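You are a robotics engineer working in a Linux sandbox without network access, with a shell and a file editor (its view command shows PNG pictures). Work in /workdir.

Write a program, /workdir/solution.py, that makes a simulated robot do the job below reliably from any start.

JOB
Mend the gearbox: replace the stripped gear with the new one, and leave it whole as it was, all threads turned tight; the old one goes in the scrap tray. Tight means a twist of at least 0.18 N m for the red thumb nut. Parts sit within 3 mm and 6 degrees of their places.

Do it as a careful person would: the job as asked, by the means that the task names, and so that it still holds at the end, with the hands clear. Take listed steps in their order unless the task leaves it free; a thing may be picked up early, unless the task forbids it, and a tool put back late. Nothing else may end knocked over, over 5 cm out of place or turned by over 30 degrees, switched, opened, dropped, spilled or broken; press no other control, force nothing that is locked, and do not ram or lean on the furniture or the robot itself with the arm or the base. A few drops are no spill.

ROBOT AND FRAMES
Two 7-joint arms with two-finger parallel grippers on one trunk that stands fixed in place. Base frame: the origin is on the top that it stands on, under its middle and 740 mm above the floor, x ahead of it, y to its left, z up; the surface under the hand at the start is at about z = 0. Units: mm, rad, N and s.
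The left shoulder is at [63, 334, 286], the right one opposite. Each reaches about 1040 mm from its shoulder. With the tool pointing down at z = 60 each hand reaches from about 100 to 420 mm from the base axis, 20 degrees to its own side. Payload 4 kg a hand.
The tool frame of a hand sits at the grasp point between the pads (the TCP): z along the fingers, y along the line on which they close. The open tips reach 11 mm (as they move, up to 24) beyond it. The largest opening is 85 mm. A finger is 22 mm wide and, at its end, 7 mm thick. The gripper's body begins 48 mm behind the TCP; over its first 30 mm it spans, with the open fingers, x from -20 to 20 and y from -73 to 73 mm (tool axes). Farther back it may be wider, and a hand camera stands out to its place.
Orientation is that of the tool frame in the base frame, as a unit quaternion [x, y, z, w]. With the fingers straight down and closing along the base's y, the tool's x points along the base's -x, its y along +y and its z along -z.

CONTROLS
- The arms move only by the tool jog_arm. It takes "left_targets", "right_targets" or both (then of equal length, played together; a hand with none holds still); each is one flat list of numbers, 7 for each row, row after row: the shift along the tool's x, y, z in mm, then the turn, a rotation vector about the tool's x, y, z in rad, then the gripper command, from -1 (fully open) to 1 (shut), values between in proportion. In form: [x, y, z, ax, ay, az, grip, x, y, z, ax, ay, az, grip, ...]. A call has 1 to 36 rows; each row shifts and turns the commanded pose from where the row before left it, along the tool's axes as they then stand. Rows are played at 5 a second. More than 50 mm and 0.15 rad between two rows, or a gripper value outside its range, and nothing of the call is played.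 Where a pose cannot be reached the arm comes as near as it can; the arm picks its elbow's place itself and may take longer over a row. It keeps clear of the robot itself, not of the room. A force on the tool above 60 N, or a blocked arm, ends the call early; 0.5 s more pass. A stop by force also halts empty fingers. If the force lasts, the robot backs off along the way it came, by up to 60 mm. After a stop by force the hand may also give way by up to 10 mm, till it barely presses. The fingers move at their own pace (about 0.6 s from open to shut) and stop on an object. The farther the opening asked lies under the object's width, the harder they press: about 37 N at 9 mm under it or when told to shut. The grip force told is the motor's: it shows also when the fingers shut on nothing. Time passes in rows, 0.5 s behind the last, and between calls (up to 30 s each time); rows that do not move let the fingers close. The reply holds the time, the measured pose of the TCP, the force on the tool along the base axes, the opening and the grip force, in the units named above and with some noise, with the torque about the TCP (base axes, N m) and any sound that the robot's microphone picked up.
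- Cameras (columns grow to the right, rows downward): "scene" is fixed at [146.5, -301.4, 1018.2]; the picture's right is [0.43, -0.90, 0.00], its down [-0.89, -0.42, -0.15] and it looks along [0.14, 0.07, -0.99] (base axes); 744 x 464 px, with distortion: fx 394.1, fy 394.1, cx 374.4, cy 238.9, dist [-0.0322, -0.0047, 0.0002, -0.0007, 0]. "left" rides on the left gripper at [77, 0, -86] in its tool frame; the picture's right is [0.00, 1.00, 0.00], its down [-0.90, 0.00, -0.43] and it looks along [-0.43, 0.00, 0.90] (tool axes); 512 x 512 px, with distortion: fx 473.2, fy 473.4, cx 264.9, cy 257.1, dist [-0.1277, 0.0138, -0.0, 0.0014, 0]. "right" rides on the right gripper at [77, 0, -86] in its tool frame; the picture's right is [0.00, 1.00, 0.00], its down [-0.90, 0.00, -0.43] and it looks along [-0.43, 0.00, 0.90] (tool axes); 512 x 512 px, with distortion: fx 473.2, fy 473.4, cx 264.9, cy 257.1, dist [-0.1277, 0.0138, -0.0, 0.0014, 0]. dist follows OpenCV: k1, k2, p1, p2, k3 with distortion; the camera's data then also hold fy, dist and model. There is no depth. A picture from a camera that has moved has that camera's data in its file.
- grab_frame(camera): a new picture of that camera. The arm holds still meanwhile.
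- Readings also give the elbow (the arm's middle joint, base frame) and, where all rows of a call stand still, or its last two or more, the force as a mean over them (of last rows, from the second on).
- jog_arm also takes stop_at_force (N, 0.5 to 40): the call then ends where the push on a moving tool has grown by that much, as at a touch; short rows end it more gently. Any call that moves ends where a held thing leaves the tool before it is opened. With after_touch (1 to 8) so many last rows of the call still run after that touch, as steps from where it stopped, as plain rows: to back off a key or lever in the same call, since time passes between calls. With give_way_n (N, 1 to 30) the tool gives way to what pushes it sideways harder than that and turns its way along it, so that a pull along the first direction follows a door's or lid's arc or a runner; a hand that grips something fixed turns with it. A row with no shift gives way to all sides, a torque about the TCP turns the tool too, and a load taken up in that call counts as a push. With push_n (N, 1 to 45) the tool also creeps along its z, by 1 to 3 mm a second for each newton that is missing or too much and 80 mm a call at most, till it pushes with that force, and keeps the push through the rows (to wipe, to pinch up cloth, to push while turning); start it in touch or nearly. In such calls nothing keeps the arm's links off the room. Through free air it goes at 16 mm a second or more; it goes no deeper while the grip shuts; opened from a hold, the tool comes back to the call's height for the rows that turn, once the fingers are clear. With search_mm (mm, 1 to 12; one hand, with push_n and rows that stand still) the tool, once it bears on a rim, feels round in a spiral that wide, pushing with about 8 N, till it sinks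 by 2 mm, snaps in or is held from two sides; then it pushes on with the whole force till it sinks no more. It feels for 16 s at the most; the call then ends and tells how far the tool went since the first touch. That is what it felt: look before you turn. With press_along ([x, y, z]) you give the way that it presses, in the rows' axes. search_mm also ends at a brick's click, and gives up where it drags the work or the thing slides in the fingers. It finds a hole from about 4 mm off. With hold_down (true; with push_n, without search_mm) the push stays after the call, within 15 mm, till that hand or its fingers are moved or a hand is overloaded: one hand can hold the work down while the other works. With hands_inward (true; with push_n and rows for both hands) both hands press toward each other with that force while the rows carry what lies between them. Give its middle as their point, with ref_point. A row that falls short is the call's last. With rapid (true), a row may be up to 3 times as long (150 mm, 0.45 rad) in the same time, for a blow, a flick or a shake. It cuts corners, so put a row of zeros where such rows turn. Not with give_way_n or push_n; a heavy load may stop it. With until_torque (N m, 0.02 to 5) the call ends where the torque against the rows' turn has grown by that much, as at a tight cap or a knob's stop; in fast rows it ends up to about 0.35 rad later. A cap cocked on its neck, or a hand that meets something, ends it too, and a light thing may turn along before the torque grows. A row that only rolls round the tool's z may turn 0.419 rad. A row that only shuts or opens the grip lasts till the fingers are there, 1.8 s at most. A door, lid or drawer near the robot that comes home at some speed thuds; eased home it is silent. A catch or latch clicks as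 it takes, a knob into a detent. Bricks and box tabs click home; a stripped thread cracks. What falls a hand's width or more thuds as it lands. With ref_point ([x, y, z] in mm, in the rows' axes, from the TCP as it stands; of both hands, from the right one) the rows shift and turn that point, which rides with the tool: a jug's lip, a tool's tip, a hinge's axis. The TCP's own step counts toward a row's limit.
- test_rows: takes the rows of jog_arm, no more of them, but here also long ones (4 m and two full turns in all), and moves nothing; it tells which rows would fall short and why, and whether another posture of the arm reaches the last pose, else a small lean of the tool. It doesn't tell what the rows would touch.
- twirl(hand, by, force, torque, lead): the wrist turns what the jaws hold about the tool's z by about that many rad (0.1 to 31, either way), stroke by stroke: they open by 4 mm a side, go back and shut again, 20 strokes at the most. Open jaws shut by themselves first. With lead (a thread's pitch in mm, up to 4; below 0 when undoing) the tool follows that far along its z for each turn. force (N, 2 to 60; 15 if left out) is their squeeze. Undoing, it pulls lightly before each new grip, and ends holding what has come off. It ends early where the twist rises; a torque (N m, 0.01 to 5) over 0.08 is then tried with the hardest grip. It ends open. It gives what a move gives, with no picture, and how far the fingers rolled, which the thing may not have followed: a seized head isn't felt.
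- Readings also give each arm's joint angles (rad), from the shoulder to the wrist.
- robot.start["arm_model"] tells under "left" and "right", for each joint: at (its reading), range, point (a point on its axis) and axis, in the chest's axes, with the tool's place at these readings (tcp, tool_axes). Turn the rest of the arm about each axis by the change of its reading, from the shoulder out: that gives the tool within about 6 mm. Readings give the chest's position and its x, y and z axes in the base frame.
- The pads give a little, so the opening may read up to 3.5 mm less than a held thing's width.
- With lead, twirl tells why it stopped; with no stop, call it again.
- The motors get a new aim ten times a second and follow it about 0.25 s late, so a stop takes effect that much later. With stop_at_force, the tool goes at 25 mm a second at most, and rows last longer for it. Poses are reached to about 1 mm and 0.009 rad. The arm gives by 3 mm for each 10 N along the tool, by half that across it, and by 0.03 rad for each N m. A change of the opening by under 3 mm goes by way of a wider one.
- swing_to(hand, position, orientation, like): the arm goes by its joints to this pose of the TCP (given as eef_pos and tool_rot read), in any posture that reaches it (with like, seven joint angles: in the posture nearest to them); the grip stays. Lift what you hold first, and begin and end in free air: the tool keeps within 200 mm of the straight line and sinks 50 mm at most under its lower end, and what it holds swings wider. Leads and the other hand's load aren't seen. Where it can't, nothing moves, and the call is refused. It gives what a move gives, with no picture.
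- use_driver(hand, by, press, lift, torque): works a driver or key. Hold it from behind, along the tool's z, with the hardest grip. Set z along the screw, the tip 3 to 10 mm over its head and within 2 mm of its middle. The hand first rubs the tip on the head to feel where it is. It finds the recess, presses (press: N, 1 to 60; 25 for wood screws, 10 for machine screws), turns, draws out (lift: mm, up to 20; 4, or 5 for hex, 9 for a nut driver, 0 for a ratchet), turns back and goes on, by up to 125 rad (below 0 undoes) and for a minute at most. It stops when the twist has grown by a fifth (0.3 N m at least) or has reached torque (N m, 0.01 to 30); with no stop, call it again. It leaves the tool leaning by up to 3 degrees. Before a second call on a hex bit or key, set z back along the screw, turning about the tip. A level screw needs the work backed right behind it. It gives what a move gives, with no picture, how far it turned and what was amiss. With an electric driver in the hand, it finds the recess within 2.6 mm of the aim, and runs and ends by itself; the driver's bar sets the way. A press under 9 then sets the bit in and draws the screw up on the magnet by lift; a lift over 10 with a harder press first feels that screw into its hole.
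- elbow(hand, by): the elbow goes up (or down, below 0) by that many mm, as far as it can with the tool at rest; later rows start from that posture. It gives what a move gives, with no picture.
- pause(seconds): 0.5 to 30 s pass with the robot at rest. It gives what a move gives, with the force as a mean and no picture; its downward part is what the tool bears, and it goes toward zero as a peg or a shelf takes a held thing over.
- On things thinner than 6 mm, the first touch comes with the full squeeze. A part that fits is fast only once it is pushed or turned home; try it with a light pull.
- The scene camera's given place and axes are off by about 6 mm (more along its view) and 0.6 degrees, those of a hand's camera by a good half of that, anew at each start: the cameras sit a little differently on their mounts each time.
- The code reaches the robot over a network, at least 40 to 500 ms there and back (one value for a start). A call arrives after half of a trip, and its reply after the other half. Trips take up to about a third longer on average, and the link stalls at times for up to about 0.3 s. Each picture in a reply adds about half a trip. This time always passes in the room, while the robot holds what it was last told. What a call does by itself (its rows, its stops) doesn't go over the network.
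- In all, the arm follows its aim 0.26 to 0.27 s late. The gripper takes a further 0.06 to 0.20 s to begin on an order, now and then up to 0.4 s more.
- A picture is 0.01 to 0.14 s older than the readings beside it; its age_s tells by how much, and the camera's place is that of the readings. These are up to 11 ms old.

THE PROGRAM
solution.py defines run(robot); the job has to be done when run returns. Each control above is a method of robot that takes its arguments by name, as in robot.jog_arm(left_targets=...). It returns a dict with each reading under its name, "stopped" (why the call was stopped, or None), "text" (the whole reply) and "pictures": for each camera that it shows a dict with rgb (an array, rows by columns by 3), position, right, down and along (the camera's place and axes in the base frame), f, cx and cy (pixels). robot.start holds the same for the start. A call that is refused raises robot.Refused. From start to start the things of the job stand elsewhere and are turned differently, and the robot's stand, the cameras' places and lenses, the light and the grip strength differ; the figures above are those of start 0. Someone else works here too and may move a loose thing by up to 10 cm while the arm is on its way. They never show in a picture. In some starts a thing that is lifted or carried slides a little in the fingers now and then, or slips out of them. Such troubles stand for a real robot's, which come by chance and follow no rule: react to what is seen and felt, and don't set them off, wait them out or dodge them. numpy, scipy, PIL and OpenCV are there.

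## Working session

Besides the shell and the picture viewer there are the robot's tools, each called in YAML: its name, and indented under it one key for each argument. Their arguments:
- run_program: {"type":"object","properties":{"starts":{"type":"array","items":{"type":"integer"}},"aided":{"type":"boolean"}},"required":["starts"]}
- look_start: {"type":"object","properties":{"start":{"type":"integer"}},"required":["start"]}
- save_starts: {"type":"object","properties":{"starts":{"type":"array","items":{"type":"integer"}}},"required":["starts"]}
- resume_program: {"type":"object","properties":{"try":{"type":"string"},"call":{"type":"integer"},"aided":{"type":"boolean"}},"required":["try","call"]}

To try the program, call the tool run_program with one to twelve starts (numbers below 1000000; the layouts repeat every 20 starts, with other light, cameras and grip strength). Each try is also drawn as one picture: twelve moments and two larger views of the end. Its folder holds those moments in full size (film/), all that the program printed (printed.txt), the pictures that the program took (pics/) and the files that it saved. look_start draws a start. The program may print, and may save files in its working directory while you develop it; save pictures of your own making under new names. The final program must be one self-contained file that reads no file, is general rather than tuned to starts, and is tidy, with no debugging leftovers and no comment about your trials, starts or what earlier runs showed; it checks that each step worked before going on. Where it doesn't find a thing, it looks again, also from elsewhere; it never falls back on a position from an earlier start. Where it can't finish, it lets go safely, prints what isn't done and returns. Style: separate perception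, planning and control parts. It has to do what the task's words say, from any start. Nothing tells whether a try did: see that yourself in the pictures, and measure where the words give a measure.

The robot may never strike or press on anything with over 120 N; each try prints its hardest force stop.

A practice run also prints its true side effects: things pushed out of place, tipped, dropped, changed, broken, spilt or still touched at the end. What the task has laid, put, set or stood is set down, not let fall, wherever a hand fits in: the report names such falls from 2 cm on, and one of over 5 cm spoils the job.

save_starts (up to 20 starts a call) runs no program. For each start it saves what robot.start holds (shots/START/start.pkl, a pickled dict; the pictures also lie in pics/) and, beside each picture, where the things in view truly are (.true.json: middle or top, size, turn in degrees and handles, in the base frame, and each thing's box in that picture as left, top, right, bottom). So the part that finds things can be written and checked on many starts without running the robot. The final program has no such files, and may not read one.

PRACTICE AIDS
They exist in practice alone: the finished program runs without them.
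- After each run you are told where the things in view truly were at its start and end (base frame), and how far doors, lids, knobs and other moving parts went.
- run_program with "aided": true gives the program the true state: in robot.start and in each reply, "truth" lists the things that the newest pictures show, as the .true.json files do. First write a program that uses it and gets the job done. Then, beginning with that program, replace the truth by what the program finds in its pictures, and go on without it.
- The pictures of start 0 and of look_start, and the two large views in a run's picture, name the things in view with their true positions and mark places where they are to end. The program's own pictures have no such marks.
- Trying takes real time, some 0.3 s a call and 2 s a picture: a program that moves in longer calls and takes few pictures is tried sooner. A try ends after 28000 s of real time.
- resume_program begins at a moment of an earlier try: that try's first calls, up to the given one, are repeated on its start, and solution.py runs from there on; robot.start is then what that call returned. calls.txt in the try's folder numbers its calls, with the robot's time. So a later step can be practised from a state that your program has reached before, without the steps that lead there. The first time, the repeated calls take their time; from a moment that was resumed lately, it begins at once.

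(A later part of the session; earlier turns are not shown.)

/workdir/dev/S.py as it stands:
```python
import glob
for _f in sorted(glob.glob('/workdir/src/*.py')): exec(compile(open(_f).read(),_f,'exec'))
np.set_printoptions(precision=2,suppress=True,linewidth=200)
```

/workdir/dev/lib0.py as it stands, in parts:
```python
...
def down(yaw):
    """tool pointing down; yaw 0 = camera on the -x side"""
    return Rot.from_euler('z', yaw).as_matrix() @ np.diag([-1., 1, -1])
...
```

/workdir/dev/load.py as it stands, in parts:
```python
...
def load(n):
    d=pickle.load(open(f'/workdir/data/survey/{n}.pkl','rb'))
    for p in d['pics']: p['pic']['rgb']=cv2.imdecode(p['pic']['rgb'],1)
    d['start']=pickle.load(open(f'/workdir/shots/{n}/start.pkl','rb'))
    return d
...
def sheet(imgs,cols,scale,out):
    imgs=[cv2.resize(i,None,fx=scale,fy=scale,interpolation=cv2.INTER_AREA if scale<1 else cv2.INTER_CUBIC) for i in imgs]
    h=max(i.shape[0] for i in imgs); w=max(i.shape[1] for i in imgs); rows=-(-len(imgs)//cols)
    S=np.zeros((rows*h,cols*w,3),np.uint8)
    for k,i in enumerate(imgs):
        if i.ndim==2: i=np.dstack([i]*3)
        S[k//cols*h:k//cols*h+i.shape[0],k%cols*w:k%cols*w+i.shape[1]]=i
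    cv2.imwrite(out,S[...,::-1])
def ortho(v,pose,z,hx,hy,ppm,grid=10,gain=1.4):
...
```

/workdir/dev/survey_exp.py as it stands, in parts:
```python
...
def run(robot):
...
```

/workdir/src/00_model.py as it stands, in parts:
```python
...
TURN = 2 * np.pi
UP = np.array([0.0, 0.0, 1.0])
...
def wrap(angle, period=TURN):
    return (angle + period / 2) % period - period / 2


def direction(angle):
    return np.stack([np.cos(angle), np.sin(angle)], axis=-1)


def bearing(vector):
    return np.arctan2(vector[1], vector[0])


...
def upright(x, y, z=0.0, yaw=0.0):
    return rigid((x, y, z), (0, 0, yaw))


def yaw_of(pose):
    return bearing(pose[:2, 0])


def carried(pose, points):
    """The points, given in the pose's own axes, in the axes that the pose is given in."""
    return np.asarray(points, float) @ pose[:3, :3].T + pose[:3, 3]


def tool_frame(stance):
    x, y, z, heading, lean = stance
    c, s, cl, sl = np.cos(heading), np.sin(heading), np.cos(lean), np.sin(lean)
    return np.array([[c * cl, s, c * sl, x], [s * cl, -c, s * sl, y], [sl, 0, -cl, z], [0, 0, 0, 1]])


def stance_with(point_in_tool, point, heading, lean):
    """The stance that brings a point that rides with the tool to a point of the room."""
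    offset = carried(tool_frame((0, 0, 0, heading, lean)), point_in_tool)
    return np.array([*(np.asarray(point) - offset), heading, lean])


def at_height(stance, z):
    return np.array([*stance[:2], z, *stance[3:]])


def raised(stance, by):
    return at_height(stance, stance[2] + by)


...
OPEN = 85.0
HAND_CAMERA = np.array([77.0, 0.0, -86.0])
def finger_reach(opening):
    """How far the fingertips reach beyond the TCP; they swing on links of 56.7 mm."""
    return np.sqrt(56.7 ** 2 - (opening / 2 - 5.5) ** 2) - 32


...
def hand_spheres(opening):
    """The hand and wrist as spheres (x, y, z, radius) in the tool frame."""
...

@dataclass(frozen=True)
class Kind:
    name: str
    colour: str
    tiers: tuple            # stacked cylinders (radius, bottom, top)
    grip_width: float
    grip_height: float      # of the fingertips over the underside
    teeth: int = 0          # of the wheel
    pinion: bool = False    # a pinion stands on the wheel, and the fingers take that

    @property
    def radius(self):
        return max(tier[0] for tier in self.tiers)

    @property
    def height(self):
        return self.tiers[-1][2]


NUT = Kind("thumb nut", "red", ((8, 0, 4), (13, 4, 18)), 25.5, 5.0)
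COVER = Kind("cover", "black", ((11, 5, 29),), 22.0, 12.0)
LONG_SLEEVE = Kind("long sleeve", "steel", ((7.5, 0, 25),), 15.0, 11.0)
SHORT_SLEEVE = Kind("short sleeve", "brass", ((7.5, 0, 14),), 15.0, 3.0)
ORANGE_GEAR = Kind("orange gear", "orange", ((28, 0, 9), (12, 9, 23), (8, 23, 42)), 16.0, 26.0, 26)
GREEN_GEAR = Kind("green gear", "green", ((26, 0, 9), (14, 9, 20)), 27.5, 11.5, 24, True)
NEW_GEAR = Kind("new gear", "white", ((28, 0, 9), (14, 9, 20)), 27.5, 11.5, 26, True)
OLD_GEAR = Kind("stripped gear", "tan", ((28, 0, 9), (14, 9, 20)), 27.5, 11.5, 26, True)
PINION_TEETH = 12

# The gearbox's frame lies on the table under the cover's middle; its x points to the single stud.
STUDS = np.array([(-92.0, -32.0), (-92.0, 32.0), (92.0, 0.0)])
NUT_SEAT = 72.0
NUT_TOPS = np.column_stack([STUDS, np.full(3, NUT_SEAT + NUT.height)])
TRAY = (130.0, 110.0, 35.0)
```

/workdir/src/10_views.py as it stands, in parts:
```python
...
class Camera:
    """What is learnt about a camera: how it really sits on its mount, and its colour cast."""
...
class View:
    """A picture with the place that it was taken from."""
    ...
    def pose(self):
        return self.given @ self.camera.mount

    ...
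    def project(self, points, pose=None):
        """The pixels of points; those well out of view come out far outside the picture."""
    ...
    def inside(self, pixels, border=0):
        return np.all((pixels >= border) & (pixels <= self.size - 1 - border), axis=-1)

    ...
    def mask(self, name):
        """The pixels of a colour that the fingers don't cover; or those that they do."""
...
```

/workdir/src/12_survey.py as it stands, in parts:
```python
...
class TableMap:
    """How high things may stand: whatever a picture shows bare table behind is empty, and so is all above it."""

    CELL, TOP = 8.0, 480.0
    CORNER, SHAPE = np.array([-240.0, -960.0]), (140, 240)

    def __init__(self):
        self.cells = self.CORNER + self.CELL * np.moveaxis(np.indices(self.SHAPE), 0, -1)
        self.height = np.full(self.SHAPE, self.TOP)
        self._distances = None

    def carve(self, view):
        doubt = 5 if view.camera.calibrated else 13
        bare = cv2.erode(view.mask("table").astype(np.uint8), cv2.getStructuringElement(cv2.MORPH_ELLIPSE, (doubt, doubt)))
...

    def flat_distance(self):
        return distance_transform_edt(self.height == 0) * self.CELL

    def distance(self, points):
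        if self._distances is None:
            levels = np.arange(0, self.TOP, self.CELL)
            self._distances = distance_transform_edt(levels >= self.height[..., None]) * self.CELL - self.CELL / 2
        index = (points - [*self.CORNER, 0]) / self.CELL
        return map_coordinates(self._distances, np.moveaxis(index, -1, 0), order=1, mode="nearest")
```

View /workdir/dev/a.png

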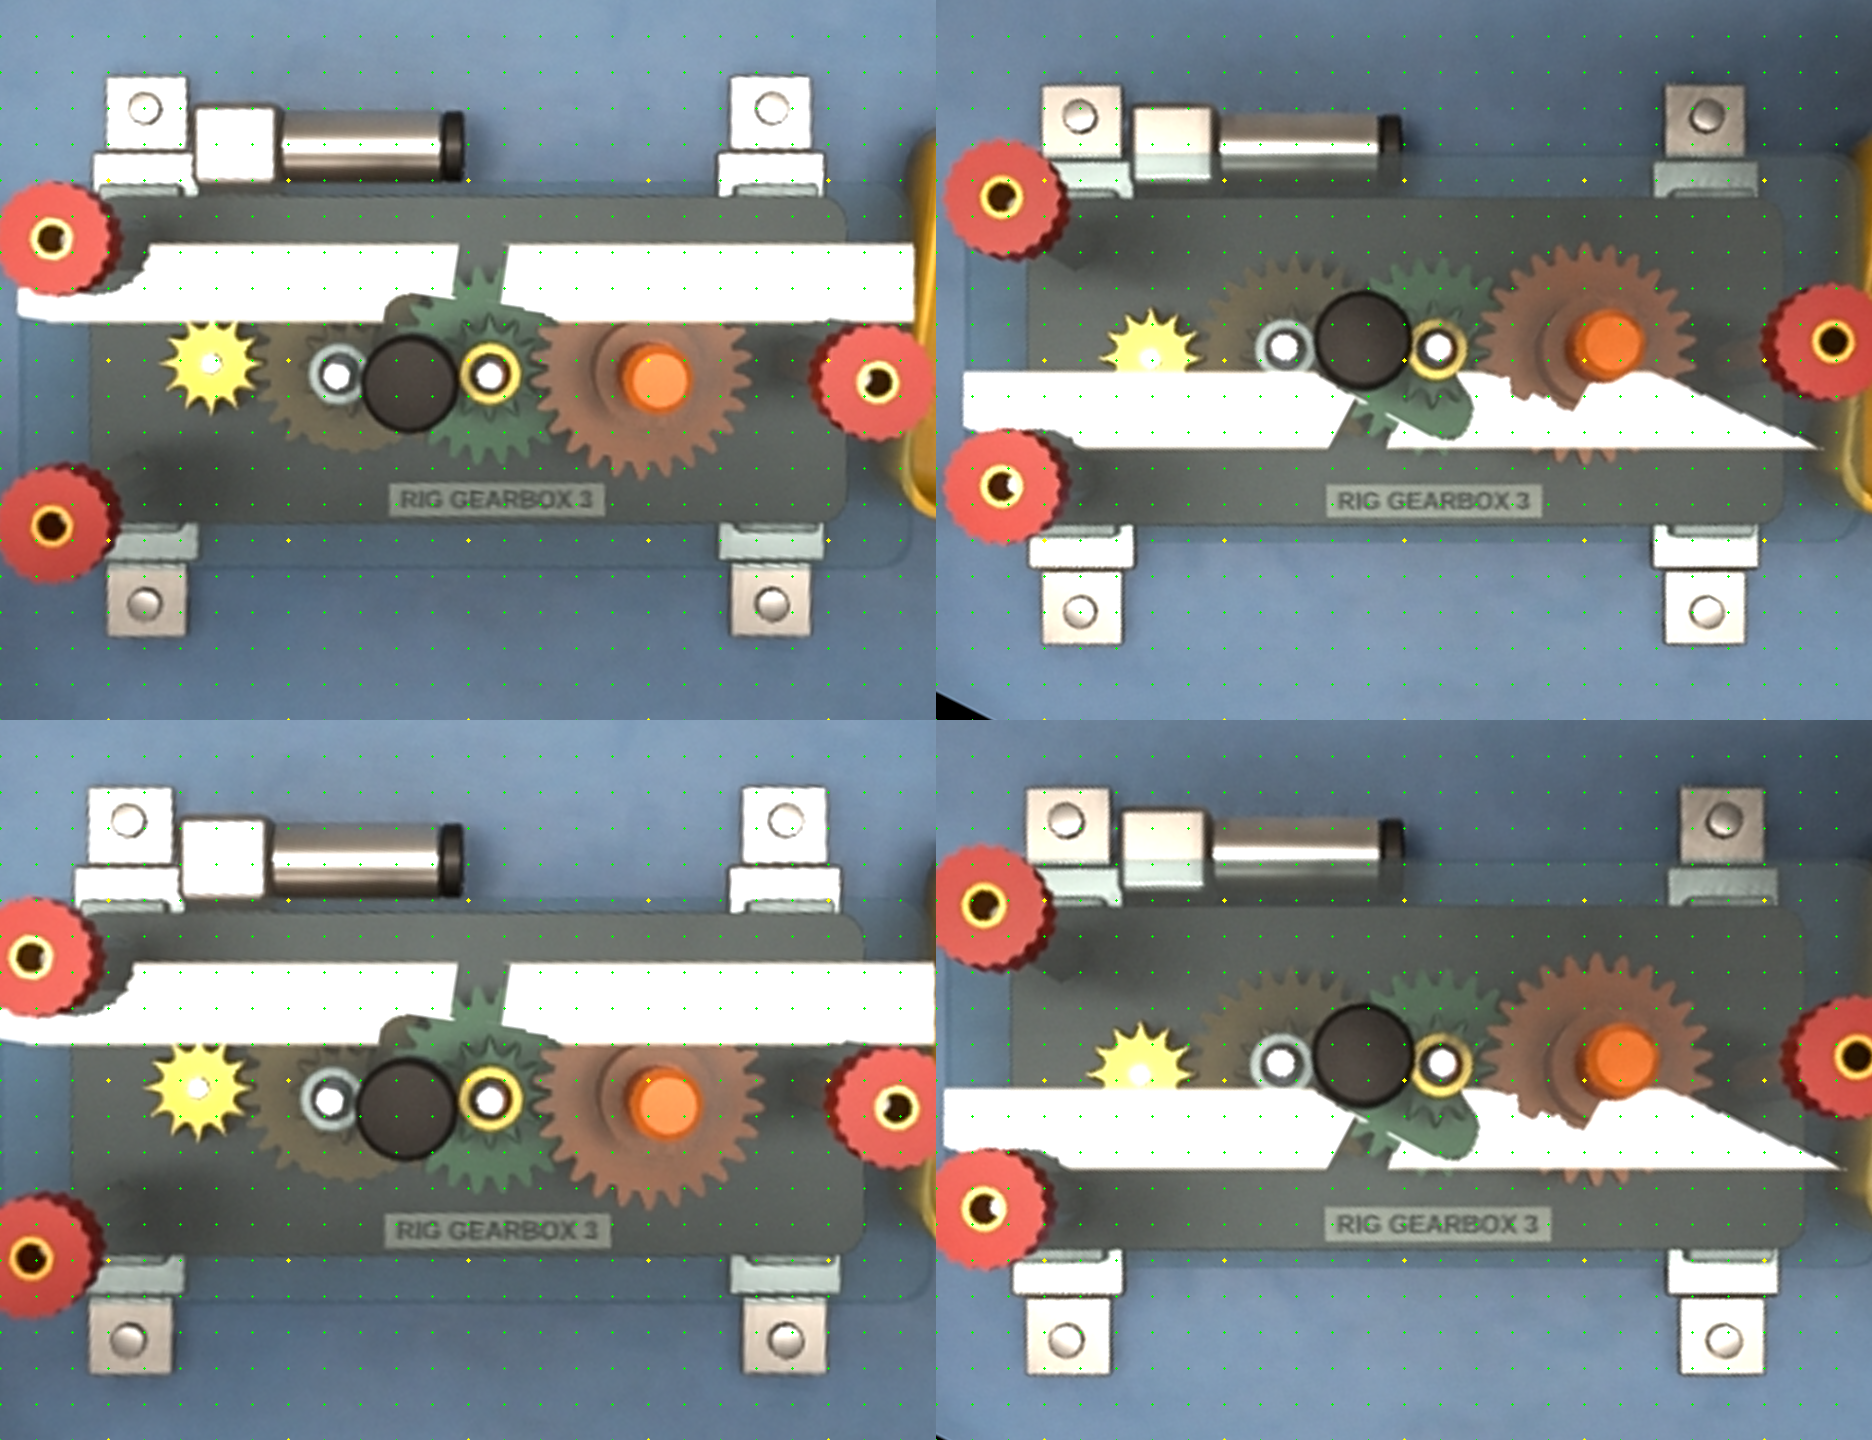

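```bash
cd /workdir; python3 - <<'E'
p='src/00_model.py'; s=open(p).read()
a=s.index('@dataclass(frozen=True)\nclass Kind')
s=s[:a]+'''@dataclass
class Solid:
    """An upright prism whose plan is a rectangle (half its sides given) grown by a radius."""
    pose: np.ndarray
    top: float
    radius: float = 0.0
    half: tuple = (0.0, 0.0)
    bottom: float = 0.0

    def flat_distance(self, points):
        local = np.abs((points[..., :2] - self.pose[:2, 3]) @ self.pose[:2, :2]) - self.half
        return np.linalg.norm(np.maximum(local, 0), axis=-1) + np.minimum(local.max(axis=-1), 0) - self.radius

    def distance(self, points):
        z = points[..., 2] - self.pose[2, 3]
        beside, over = self.flat_distance(points), np.maximum(z - self.top, self.bottom - z)
        return np.hypot(np.maximum(beside, 0), np.maximum(over, 0)) + np.minimum(np.maximum(beside, over), 0)


@dataclass(frozen=True)
class Kind:
    name: str
    colour: str
    tiers: tuple            # stacked cylinders (radius, bottom, top)
    grip_width: float
    grip_height: float      # of the fingertips over the underside
    teeth: int = 0          # of the wheel
    pinion: bool = False    # a pinion stands on the wheel, and the fingers take that

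    @property
    def radius(self):
        return max(tier[0] for tier in self.tiers)

    @property
    def height(self):
        return self.tiers[-1][2]

    def solids(self, pose):
        if pose[2, 2] < 0.95:
            middle = carried(pose, (0, 0, self.height / 2))
            reach = np.hypot(self.radius, self.height / 2)
            return [Solid(upright(*middle[:2]), middle[2] + reach, reach)]
        solids = [Solid(pose, top, radius, bottom=bottom) for radius, bottom, top in self.tiers]
        if self is COVER:
            solids.append(Solid(pose @ upright(-KNOB, 0), PLATE[2], half=(PLATE[0] / 2, PLATE[1] / 2)))
        return solids

    def spheres(self):
        """The part's outside as small spheres (x, y, z, radius) in its own frame."""
        ways = direction(np.arange(10) * TURN / 10)
        spheres = [(*(radius - 2) * way, z, 2) for radius, bottom, top in self.tiers
                   for z in (bottom + 2, top - 2) for way in ways]
        if self is COVER:
            spheres += [(x - KNOB, y, 2.5, 2.5) for x in np.linspace(-1, 1, 15) * PLATE[0] / 2
                        for y in np.linspace(-1, 1, 7) * PLATE[1] / 2]
        return np.array(spheres + [(0, 0, 2, 2)])


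NUT = Kind("thumb nut", "red", ((8, 0, 4), (13, 4, 18)), 25.5, 5.0)
COVER = Kind("cover", "black", ((11, 5, 29),), 22.0, 12.0)
LONG_SLEEVE = Kind("long sleeve", "steel", ((7.5, 0, 25),), 15.0, 10.0)
SHORT_SLEEVE = Kind("short sleeve", "brass", ((7.5, 0, 14),), 15.0, 3.0)
ORANGE_GEAR = Kind("orange gear", "orange", ((28, 0, 9), (12, 9, 23), (8, 23, 42)), 16.0, 26.0, 26)
GREEN_GEAR = Kind("green gear", "green", ((26, 0, 9), (14, 9, 20)), 27.5, 11.5, 24, True)
NEW_GEAR = Kind("new gear", "white", ((28, 0, 9), (14, 9, 20)), 27.5, 11.5, 26, True)
OLD_GEAR = Kind("stripped gear", "tan", ((28, 0, 9), (14, 9, 20)), 27.5, 11.5, 26, True)
PINION_TEETH = 12
PLATE, KNOB = (212.0, 92.0, 5.0), -13.0     # the cover's sheet, and how far from its middle the knob stands
TRAY = (130.0, 110.0, 35.0)
TRAY_FLOOR = 4.0

# The gearbox's frame lies on the table under the cover's middle; its x points to the single stud.
STUDS = np.array([(-92.0, -32.0), (-92.0, 32.0), (92.0, 0.0)])
STUD_TOP, NUT_SEAT, PITCH = 79.0, 72.0, 1.0
NUT_TOPS = np.column_stack([STUDS, np.full(3, NUT_SEAT + NUT.height)])
MOTOR, SHAFTS, SHAFT_TOP = -69.0, (-30.6, 5.8, 44.2), 74.0
SEATS = {COVER: (KNOB, 0, 67), LONG_SLEEVE: (SHAFTS[0], 0, 41), SHORT_SLEEVE: (SHAFTS[1], 0, 52),
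         ORANGE_GEAR: (SHAFTS[2], 0, 43), GREEN_GEAR: (SHAFTS[1], 0, 32),
         OLD_GEAR: (SHAFTS[0], 0, 21), NEW_GEAR: (SHAFTS[0], 0, 21)}


def housing_solids(box):
    """What stays of the gearbox when all its loose parts are off."""
    solids = [Solid(box, 21, half=(105, 56)), Solid(box @ upright(-40, 61), 23, half=(38, 12)),
              Solid(box @ upright(MOTOR, 0), 32, 14)]
    solids += [Solid(box @ upright(x, 0), 10, half=(14, 82)) for x in (-92, 88)]
    solids += [Solid(box @ upright(x, 0), SHAFT_TOP, 4) for x in SHAFTS]
    for stud in STUDS:
        solids += [Solid(box @ upright(*stud), 67, 7.5), Solid(box @ upright(*stud), STUD_TOP, 3)]
    return solids


def tray_solids(tray):
    long, wide = TRAY[0] / 2, TRAY[1] / 2
    return [Solid(tray @ upright(side * x, side * y), TRAY[2], 4, half) for side in (-1, 1)
            for x, y, half in ((long - 4, 0, (0, wide - 4)), (0, wide - 4, (long - 4, 0)))]


@dataclass(eq=False)
class Part:
    kind: Kind
    seat: np.ndarray = None     # its place in the gearbox, as a pose in the room
    pose: np.ndarray = None     # where it was last known to be
    place: str = "seat"         # or "hand", "table", "tray"
'''
open(p,'w').write(s)

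p='src/12_survey.py'; s=open(p).read()
s=s.replace('''    CELL, TOP = 8.0, 480.0
    CORNER, SHAPE = np.array([-240.0, -960.0]), (140, 240)
''','''    CELL, TOP = 8.0, 288.0
    CORNER, SHAPE = np.array([-280.0, -1120.0]), (145, 280)
''')
s=s.replace('''    def flat_distance(self):
        return distance_transform_edt(self.height == 0) * self.CELL
''','''    def room_around(self, points, height):
        """How far points of the table are from the nearest thing that may be higher than this."""
        room = distance_transform_edt(np.pad(self.height <= height, 1))[1:-1, 1:-1] * self.CELL - self.CELL / 2
        return map_coordinates(room, ((points[..., :2] - self.CORNER) / self.CELL).T, order=1).T
''')
s=s.replace("levels = np.arange(0, self.TOP, self.CELL)","levels = np.arange(0, self.TOP + 60, self.CELL)")
open(p,'w').write(s)
E
cat > src/20_planning.py <<'E'


# ======================================================================================================
# Planning
# ======================================================================================================

LEANS = (0.0, 0.12, -0.12, 0.24, -0.24, 0.35, -0.35)
MOST_ROLL = 2.6         # of the hand from the middle of its wrist's range
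TRAVEL_FLOOR = 48.0     # loose things that stand where they are not expected are lower than this
HIGH = 340.0            # a hand at this height is over everything on the table


class Arm:
    """What an arm can reach, judged by the distance from its shoulder to its wrist."""

    def __init__(self, model, chest):
        points = np.array(model["point"]) + chest
        upper, fore = np.linalg.norm(points[3] - points[1]), np.linalg.norm(points[5] - points[3])
        self.shoulder = np.array([*points[0, :2], points[1, 2]])
        self.tool = np.linalg.norm(points[5] - chest - model["tcp"])
        self.nearest, self.farthest = sorted(np.sqrt(upper ** 2 + fore ** 2 + 2 * upper * fore * np.cos(model["range"][3])))
        self.roll_sign = -np.sign(np.array(model["axis"][6]) @ np.array(model["tool_axes"][2]))

    def azimuth(self, point):
        return bearing(np.asarray(point[:2]) - self.shoulder[:2])

    def unwound(self, point, heading, joints=None):
        """The heading, give or take whole turns, that the wrist has with these joint angles, or else
        the one nearest to the middle of its range."""
        middle = self.azimuth(point) + (0 if joints is None else self.roll_sign * joints[6])
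        return middle + wrap(heading - middle)

    def polar(self, azimuth, radius, z, roll=0.0, lean=0.0):
        return np.array([*(self.shoulder[:2] + radius * direction(azimuth)), z, azimuth + roll, lean])

    def as_polar(self, stance):
        azimuth = self.azimuth(stance)
        return np.array([azimuth, np.linalg.norm(stance[:2] - self.shoulder[:2]), stance[2], stance[3] - azimuth, stance[4]])

    def wrist(self, stance):
        return carried(tool_frame(stance), (0, 0, -self.tool))

    def margin(self, stance):
        """How far the wrist is from the limits of its reach; below 0 beyond them."""
        offset = self.wrist(stance) - self.shoulder
        distance = np.linalg.norm(offset)
        return min(distance - self.nearest, self.farthest - distance, np.linalg.norm(offset[:2]) - 130)

    def swivel(self, stance, elbow):
        """By how much the elbow is turned aside from its highest place."""
        along = self.wrist(stance) - self.shoulder
        aside = np.cross(UP, along)
        return np.arctan2((elbow - self.shoulder) @ aside, (elbow - self.shoulder) @ np.cross(along, aside) / np.linalg.norm(along))


class Bench:
    """The table and all that is known to stand on it."""

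    FAR = 40.0      # clearances are not told apart beyond this

    def __init__(self, arms):
        self.map = TableMap()
        self.box = self.tray = None
        self.parts, self.strays = [], []
        self.pillars = [Solid(upright(*foot), HIGH, 56) for foot in [(0, 0)] + [arm.shoulder[:2] for arm in arms]]

    def solids(self, without=None):
        solids = self.pillars + self.strays
        solids += [] if self.box is None else housing_solids(self.box)
        solids += [] if self.tray is None else tray_solids(self.tray)
        for part in self.parts:
            if part is not without and part.place != "hand" and part.pose is not None:
                solids += part.kind.solids(part.pose)
        return solids

    def clearance(self, frames, spheres, without=None, floor=-np.inf):
        """For each frame, how near spheres that ride with it come to anything."""
        frames = np.asarray(frames)
        points = np.einsum("fij,sj->fsi", frames[:, :3, :3], spheres[:, :3]) + frames[:, None, :3, 3]
        radii = np.broadcast_to(spheres[:, 3], points.shape[:2])
        gaps = np.minimum(self.map.distance(points), points[..., 2] - floor) - radii
        for solid in self.solids(without):
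            reach = radii + self.FAR
            near = points[..., 2] - reach < solid.pose[2, 3] + solid.top
            near &= np.abs(points[..., :2] - solid.pose[:2, 3]).max(axis=-1) < reach + solid.radius + np.hypot(*solid.half)
            gaps[near] = np.minimum(gaps[near], solid.distance(points[near]) - radii[near])
        return np.minimum(gaps.min(axis=1), self.FAR)

    def room_around(self, points, without=None):
        """How far points of the table are from the nearest thing."""
        solids = self.solids(without) + ([] if self.tray is None else [Solid(self.tray, 0, 20, (45, 35))])
        return np.min([self.map.room_around(points, 0)] + [solid.flat_distance(points) for solid in solids], axis=0)


@dataclass
class Option:
    """A stance to work at, how far the hand must be able to rise from it, and what speaks against it."""
    stance: np.ndarray
    rise: float
    cost: float = 0.0

    @property
    def hover(self):
        return raised(self.stance, self.rise)


def rated(bench, arm, options, opening, without=None, least=1.0):
    """The options that the arm reaches and that leave the hand room, the best first."""
    options = [option for option in options if abs(arm.as_polar(option.stance)[3]) <= MOST_ROLL
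               and min(arm.margin(option.stance), arm.margin(raised(option.hover, 20))) > 6]
    if not options:
        return []
    gaps = bench.clearance([tool_frame(option.stance) for option in options], hand_spheres(opening), without)
    for option, gap in zip(options, gaps):
        cramped = max(0.0, 25 - min(arm.margin(option.stance), arm.margin(option.hover)))
        option.cost += (12 / (max(gap, 0) + 2) + 6 * abs(option.stance[4]) + cramped / 20
                        + 0.15 * arm.as_polar(option.stance)[3] ** 2)
    return sorted((option for option, gap in zip(options, gaps) if gap >= least), key=lambda option: option.cost)


def jaw_gap(kind):
    """The opening with which the fingers come down round a part."""
    return kind.grip_width + 12


def grip_stance(kind, pose, heading, lean):
    """The stance that holds an upright part by the ends of the fingers."""
    tips = kind.grip_height + 11 * abs(np.sin(lean))
    pad = min(kind.height - tips, 14) / 2
    return stance_with((0, 0, finger_reach(kind.grip_width) - pad), carried(pose, (0, 0, tips + pad)), heading, lean)


def rise_from(kind, pose):
    """How far a part is lifted from where it stands before it travels."""
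    return (STUD_TOP + 14 if pose[2, 3] > 15 else TRAVEL_FLOOR + 14) - pose[2, 3] + (8 if kind in (NUT, COVER) else 0)


def grip_headings(kind, pose):
    """The pads lie on two teeth each of a pinion, and along the cover's short or long sides."""
    if kind.pinion:
        return yaw_of(pose) + (np.arange(PINION_TEETH) + 0.5) * TURN / PINION_TEETH
    if kind is COVER:
        return yaw_of(pose) + np.array([1, 3]) * TURN / 4
    return yaw_of(pose) + np.arange(16) * TURN / 16


def grips(bench, arm, part, pose, leans=LEANS):
    """The ways to hold the part when it stands at this pose."""
    kind = part.kind
    options = [Option(grip_stance(kind, pose, arm.unwound(pose[:3, 3], heading), lean), rise_from(kind, pose))
               for lean in leans for heading in grip_headings(kind, pose)]
    return rated(bench, arm, options, jaw_gap(kind), part)


def stance_holding(arm, held, pose):
    """The stance that brings a part, whose pose in the tool frame is held, to an upright pose."""
    lean = np.arctan2(held[0, 2], -held[2, 2])
    heading = yaw_of(pose) - yaw_of(tool_frame((0, 0, 0, 0, lean)) @ held)
    return stance_with(held[:3, 3], pose[:3, 3], arm.unwound(pose[:3, 3], heading), lean)


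def placings(bench, arm, part, held, pose, symmetry):
    """The ways to put the held part at a pose, or at one of so many that are turned evenly from it."""
    poses = [pose @ upright(0, 0, 0, i * TURN / symmetry) for i in range(symmetry)]
    options = [Option(stance_holding(arm, held, turned), rise_from(part.kind, pose)) for turned in poses]
    return rated(bench, arm, options, jaw_gap(part.kind), part)


def free_spots(bench, arm, part):
    """Points of the table with room for the part, those that are handy for the arm first."""
    spots = bench.map.cells[::3, ::3].reshape(-1, 2)
    spots = spots[np.linalg.norm(spots - bench.box[:2, 3], axis=1) < 560]
    room = bench.room_around(spots, part) - (PLATE[1] / 2 if part.kind is COVER else part.kind.radius)
    radius = np.linalg.norm(spots - arm.shoulder[:2], axis=1)
    cost = (np.linalg.norm(spots - bench.box[:2, 3], axis=1) + 3 * np.maximum(0, 60 - room)
            + 1.5 * np.maximum(0, 130 - bench.map.room_around(spots, 100)) + 1.5 * np.maximum(0, np.abs(radius - 470) - 130))
    return [spots[i] for i in np.argsort(cost) if room[i] > 25]


def parkings(bench, arm, part, held, accept=None):
    """Ways to set the held part down on free table, at one spot after another."""
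    for spot in free_spots(bench, arm, part)[:250]:
        options = placings(bench, arm, part, held, upright(*spot), 12)
        if options and part.kind is COVER:
            rim = carried(held, COVER.spheres()[:, :3])
            options = [option for option in options
                       if bench.room_around(carried(tool_frame(option.stance), rim), part).min() > 25]
        if options and (accept is None or accept(upright(*spot))):
            yield options[0]


def sweep(arm, *stances):
    """Close stances on the way that swings the arm round its shoulder from each stance to the next."""
    way = []
    for start, end in zip(stances, stances[1:]):
        first, last = arm.as_polar(start), arm.as_polar(end)
        length = np.hypot(np.linalg.norm((last - first)[1:3]), (last[0] - first[0]) * max(first[1], last[1]))
        count = int(max(length / 30, (abs(end[3] - start[3]) + abs(end[4] - start[4])) / 0.13)) + 1
        way += [arm.polar(*(first + (last - first) * (i + 1) / count)) for i in range(count)]
    return way


def routes(bench, arm, start, goal, spheres):
    """Ways from start to goal that pass over everything, the lowest first: up, across, and down."""
    for z in np.arange(min(start[2], goal[2]), max(start[2], goal[2], HIGH) + 25, 25):
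        first, last = at_height(start, max(start[2], z)), at_height(goal, max(goal[2], z))
        middle = (arm.as_polar(first) + arm.as_polar(last)) / 2
        for stops in [[]] + [[arm.polar(middle[0], radius, *middle[2:])] for radius in (450, 330, 570)]:
            way = sweep(arm, first, *stops, last)
            if min(arm.margin(stance) for stance in way) > 2:
                gaps = bench.clearance([tool_frame(stance) for stance in [first] + way], spheres, floor=TRAVEL_FLOOR)
                if gaps.min() > 11:
                    yield [first] + way + [goal]
                    break


def viewpoints(bench, arm, target, distance, rolls, leans=(0.0, 0.2, -0.2, 0.35, -0.35)):
    """For each roll, a stance from which the camera looks down at the target, if the arm has one."""
    sight = HAND_CAMERA + distance * np.array([-0.33, 0, 0.944])
    stances = []
    for roll in rolls:
        options = [Option(stance_with(sight, target, arm.azimuth(target) + roll, lean), 0) for lean in leans]
        stances += [option.stance for option in rated(bench, arm, options, OPEN, least=15)[:1]]
    return stances


def resting_stances(bench, arm, busy):
    """Stances high over table that has been seen, the farthest from the busy points first."""
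    stances = np.array([arm.polar(azimuth, radius, HIGH) for azimuth in np.arange(-2.0, 2.01, 0.1)
                        for radius in (300, 360, 420, 480, 540)])
    away = np.linalg.norm(stances[:, None, :2] - np.asarray(busy)[:, :2], axis=2).min(axis=1)
    outward = stances[:, 1] * np.sign(arm.shoulder[1]) > abs(arm.shoulder[1]) - 100
    return [stances[i] for i in np.argsort(-away) if outward[i] and bench.map.room_around(stances[i:i + 1], 200)[0] > 95]


def turning_range(bench, arm, part, stance_at):
    """The widest span of headings through which the hand can turn a nut; stance_at gives the stance for one."""
    headings = arm.azimuth(part.seat[:3, 3]) + np.linspace(-2.2, 2.2, 23)
    stances = [stance_at(heading) for heading in headings]
    free = bench.clearance([tool_frame(stance) for stance in stances], hand_spheres(jaw_gap(NUT)), part) > 2
    free &= [min(arm.margin(stance), arm.margin(raised(stance, 50))) > 6 for stance in stances]
    runs = [(first, last) for first, last in combinations(range(len(headings)), 2) if free[first:last + 1].all()]
    return headings[list(max(runs, key=lambda run: run[1] - run[0]))] if runs else headings[[11, 11]]


def meshing_yaw(box, driver_yaw, teeth):
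    """The yaw at which a wheel meshes with a pinion that lies before it along the gearbox."""
    return yaw_of(box) + np.pi + (np.pi - PINION_TEETH * (driver_yaw - yaw_of(box))) / teeth
E
cd dev; cat > t4.py <<'E'
from S import *; from load import *
import pickle
C=pickle.load(open('cal.pkl','rb')); ims=[]
for n in (6,10,7,0):
    d=load(n); cam=Camera(); box,cam.mount=C[n]; cam.calibrated=True
    vs=[View(p['pic'],cam,p['tool'],p['width']) for p in d['pics'][13:]]
    g=d['truth']['new gear']; P=upright(*g['centre'][:2],0,np.radians(g['yaw']))
    vs=[v for v in vs if v.inside(v.project(P[:3,3]),50) and not v.at(v.mask('fingers'),P[:3,3])]
    v=min(vs,key=lambda v:np.linalg.norm((v.eye-P[:3,3])*[2,2,1])); print(carried(np.linalg.inv(P),v.eye))
    ims+=[ortho(v,P,z,35,35,6.5,grid=0,gain=1.1) for z in (9,20)]
sheet(ims,4,1,'a.png')
E
python3 t4.py
```

```text
[-93.76 127.92 235.98]
[136.29 -35.03 235.07]
[-35.07 163.14 228.69]
[-52.32 161.6  228.75]
```

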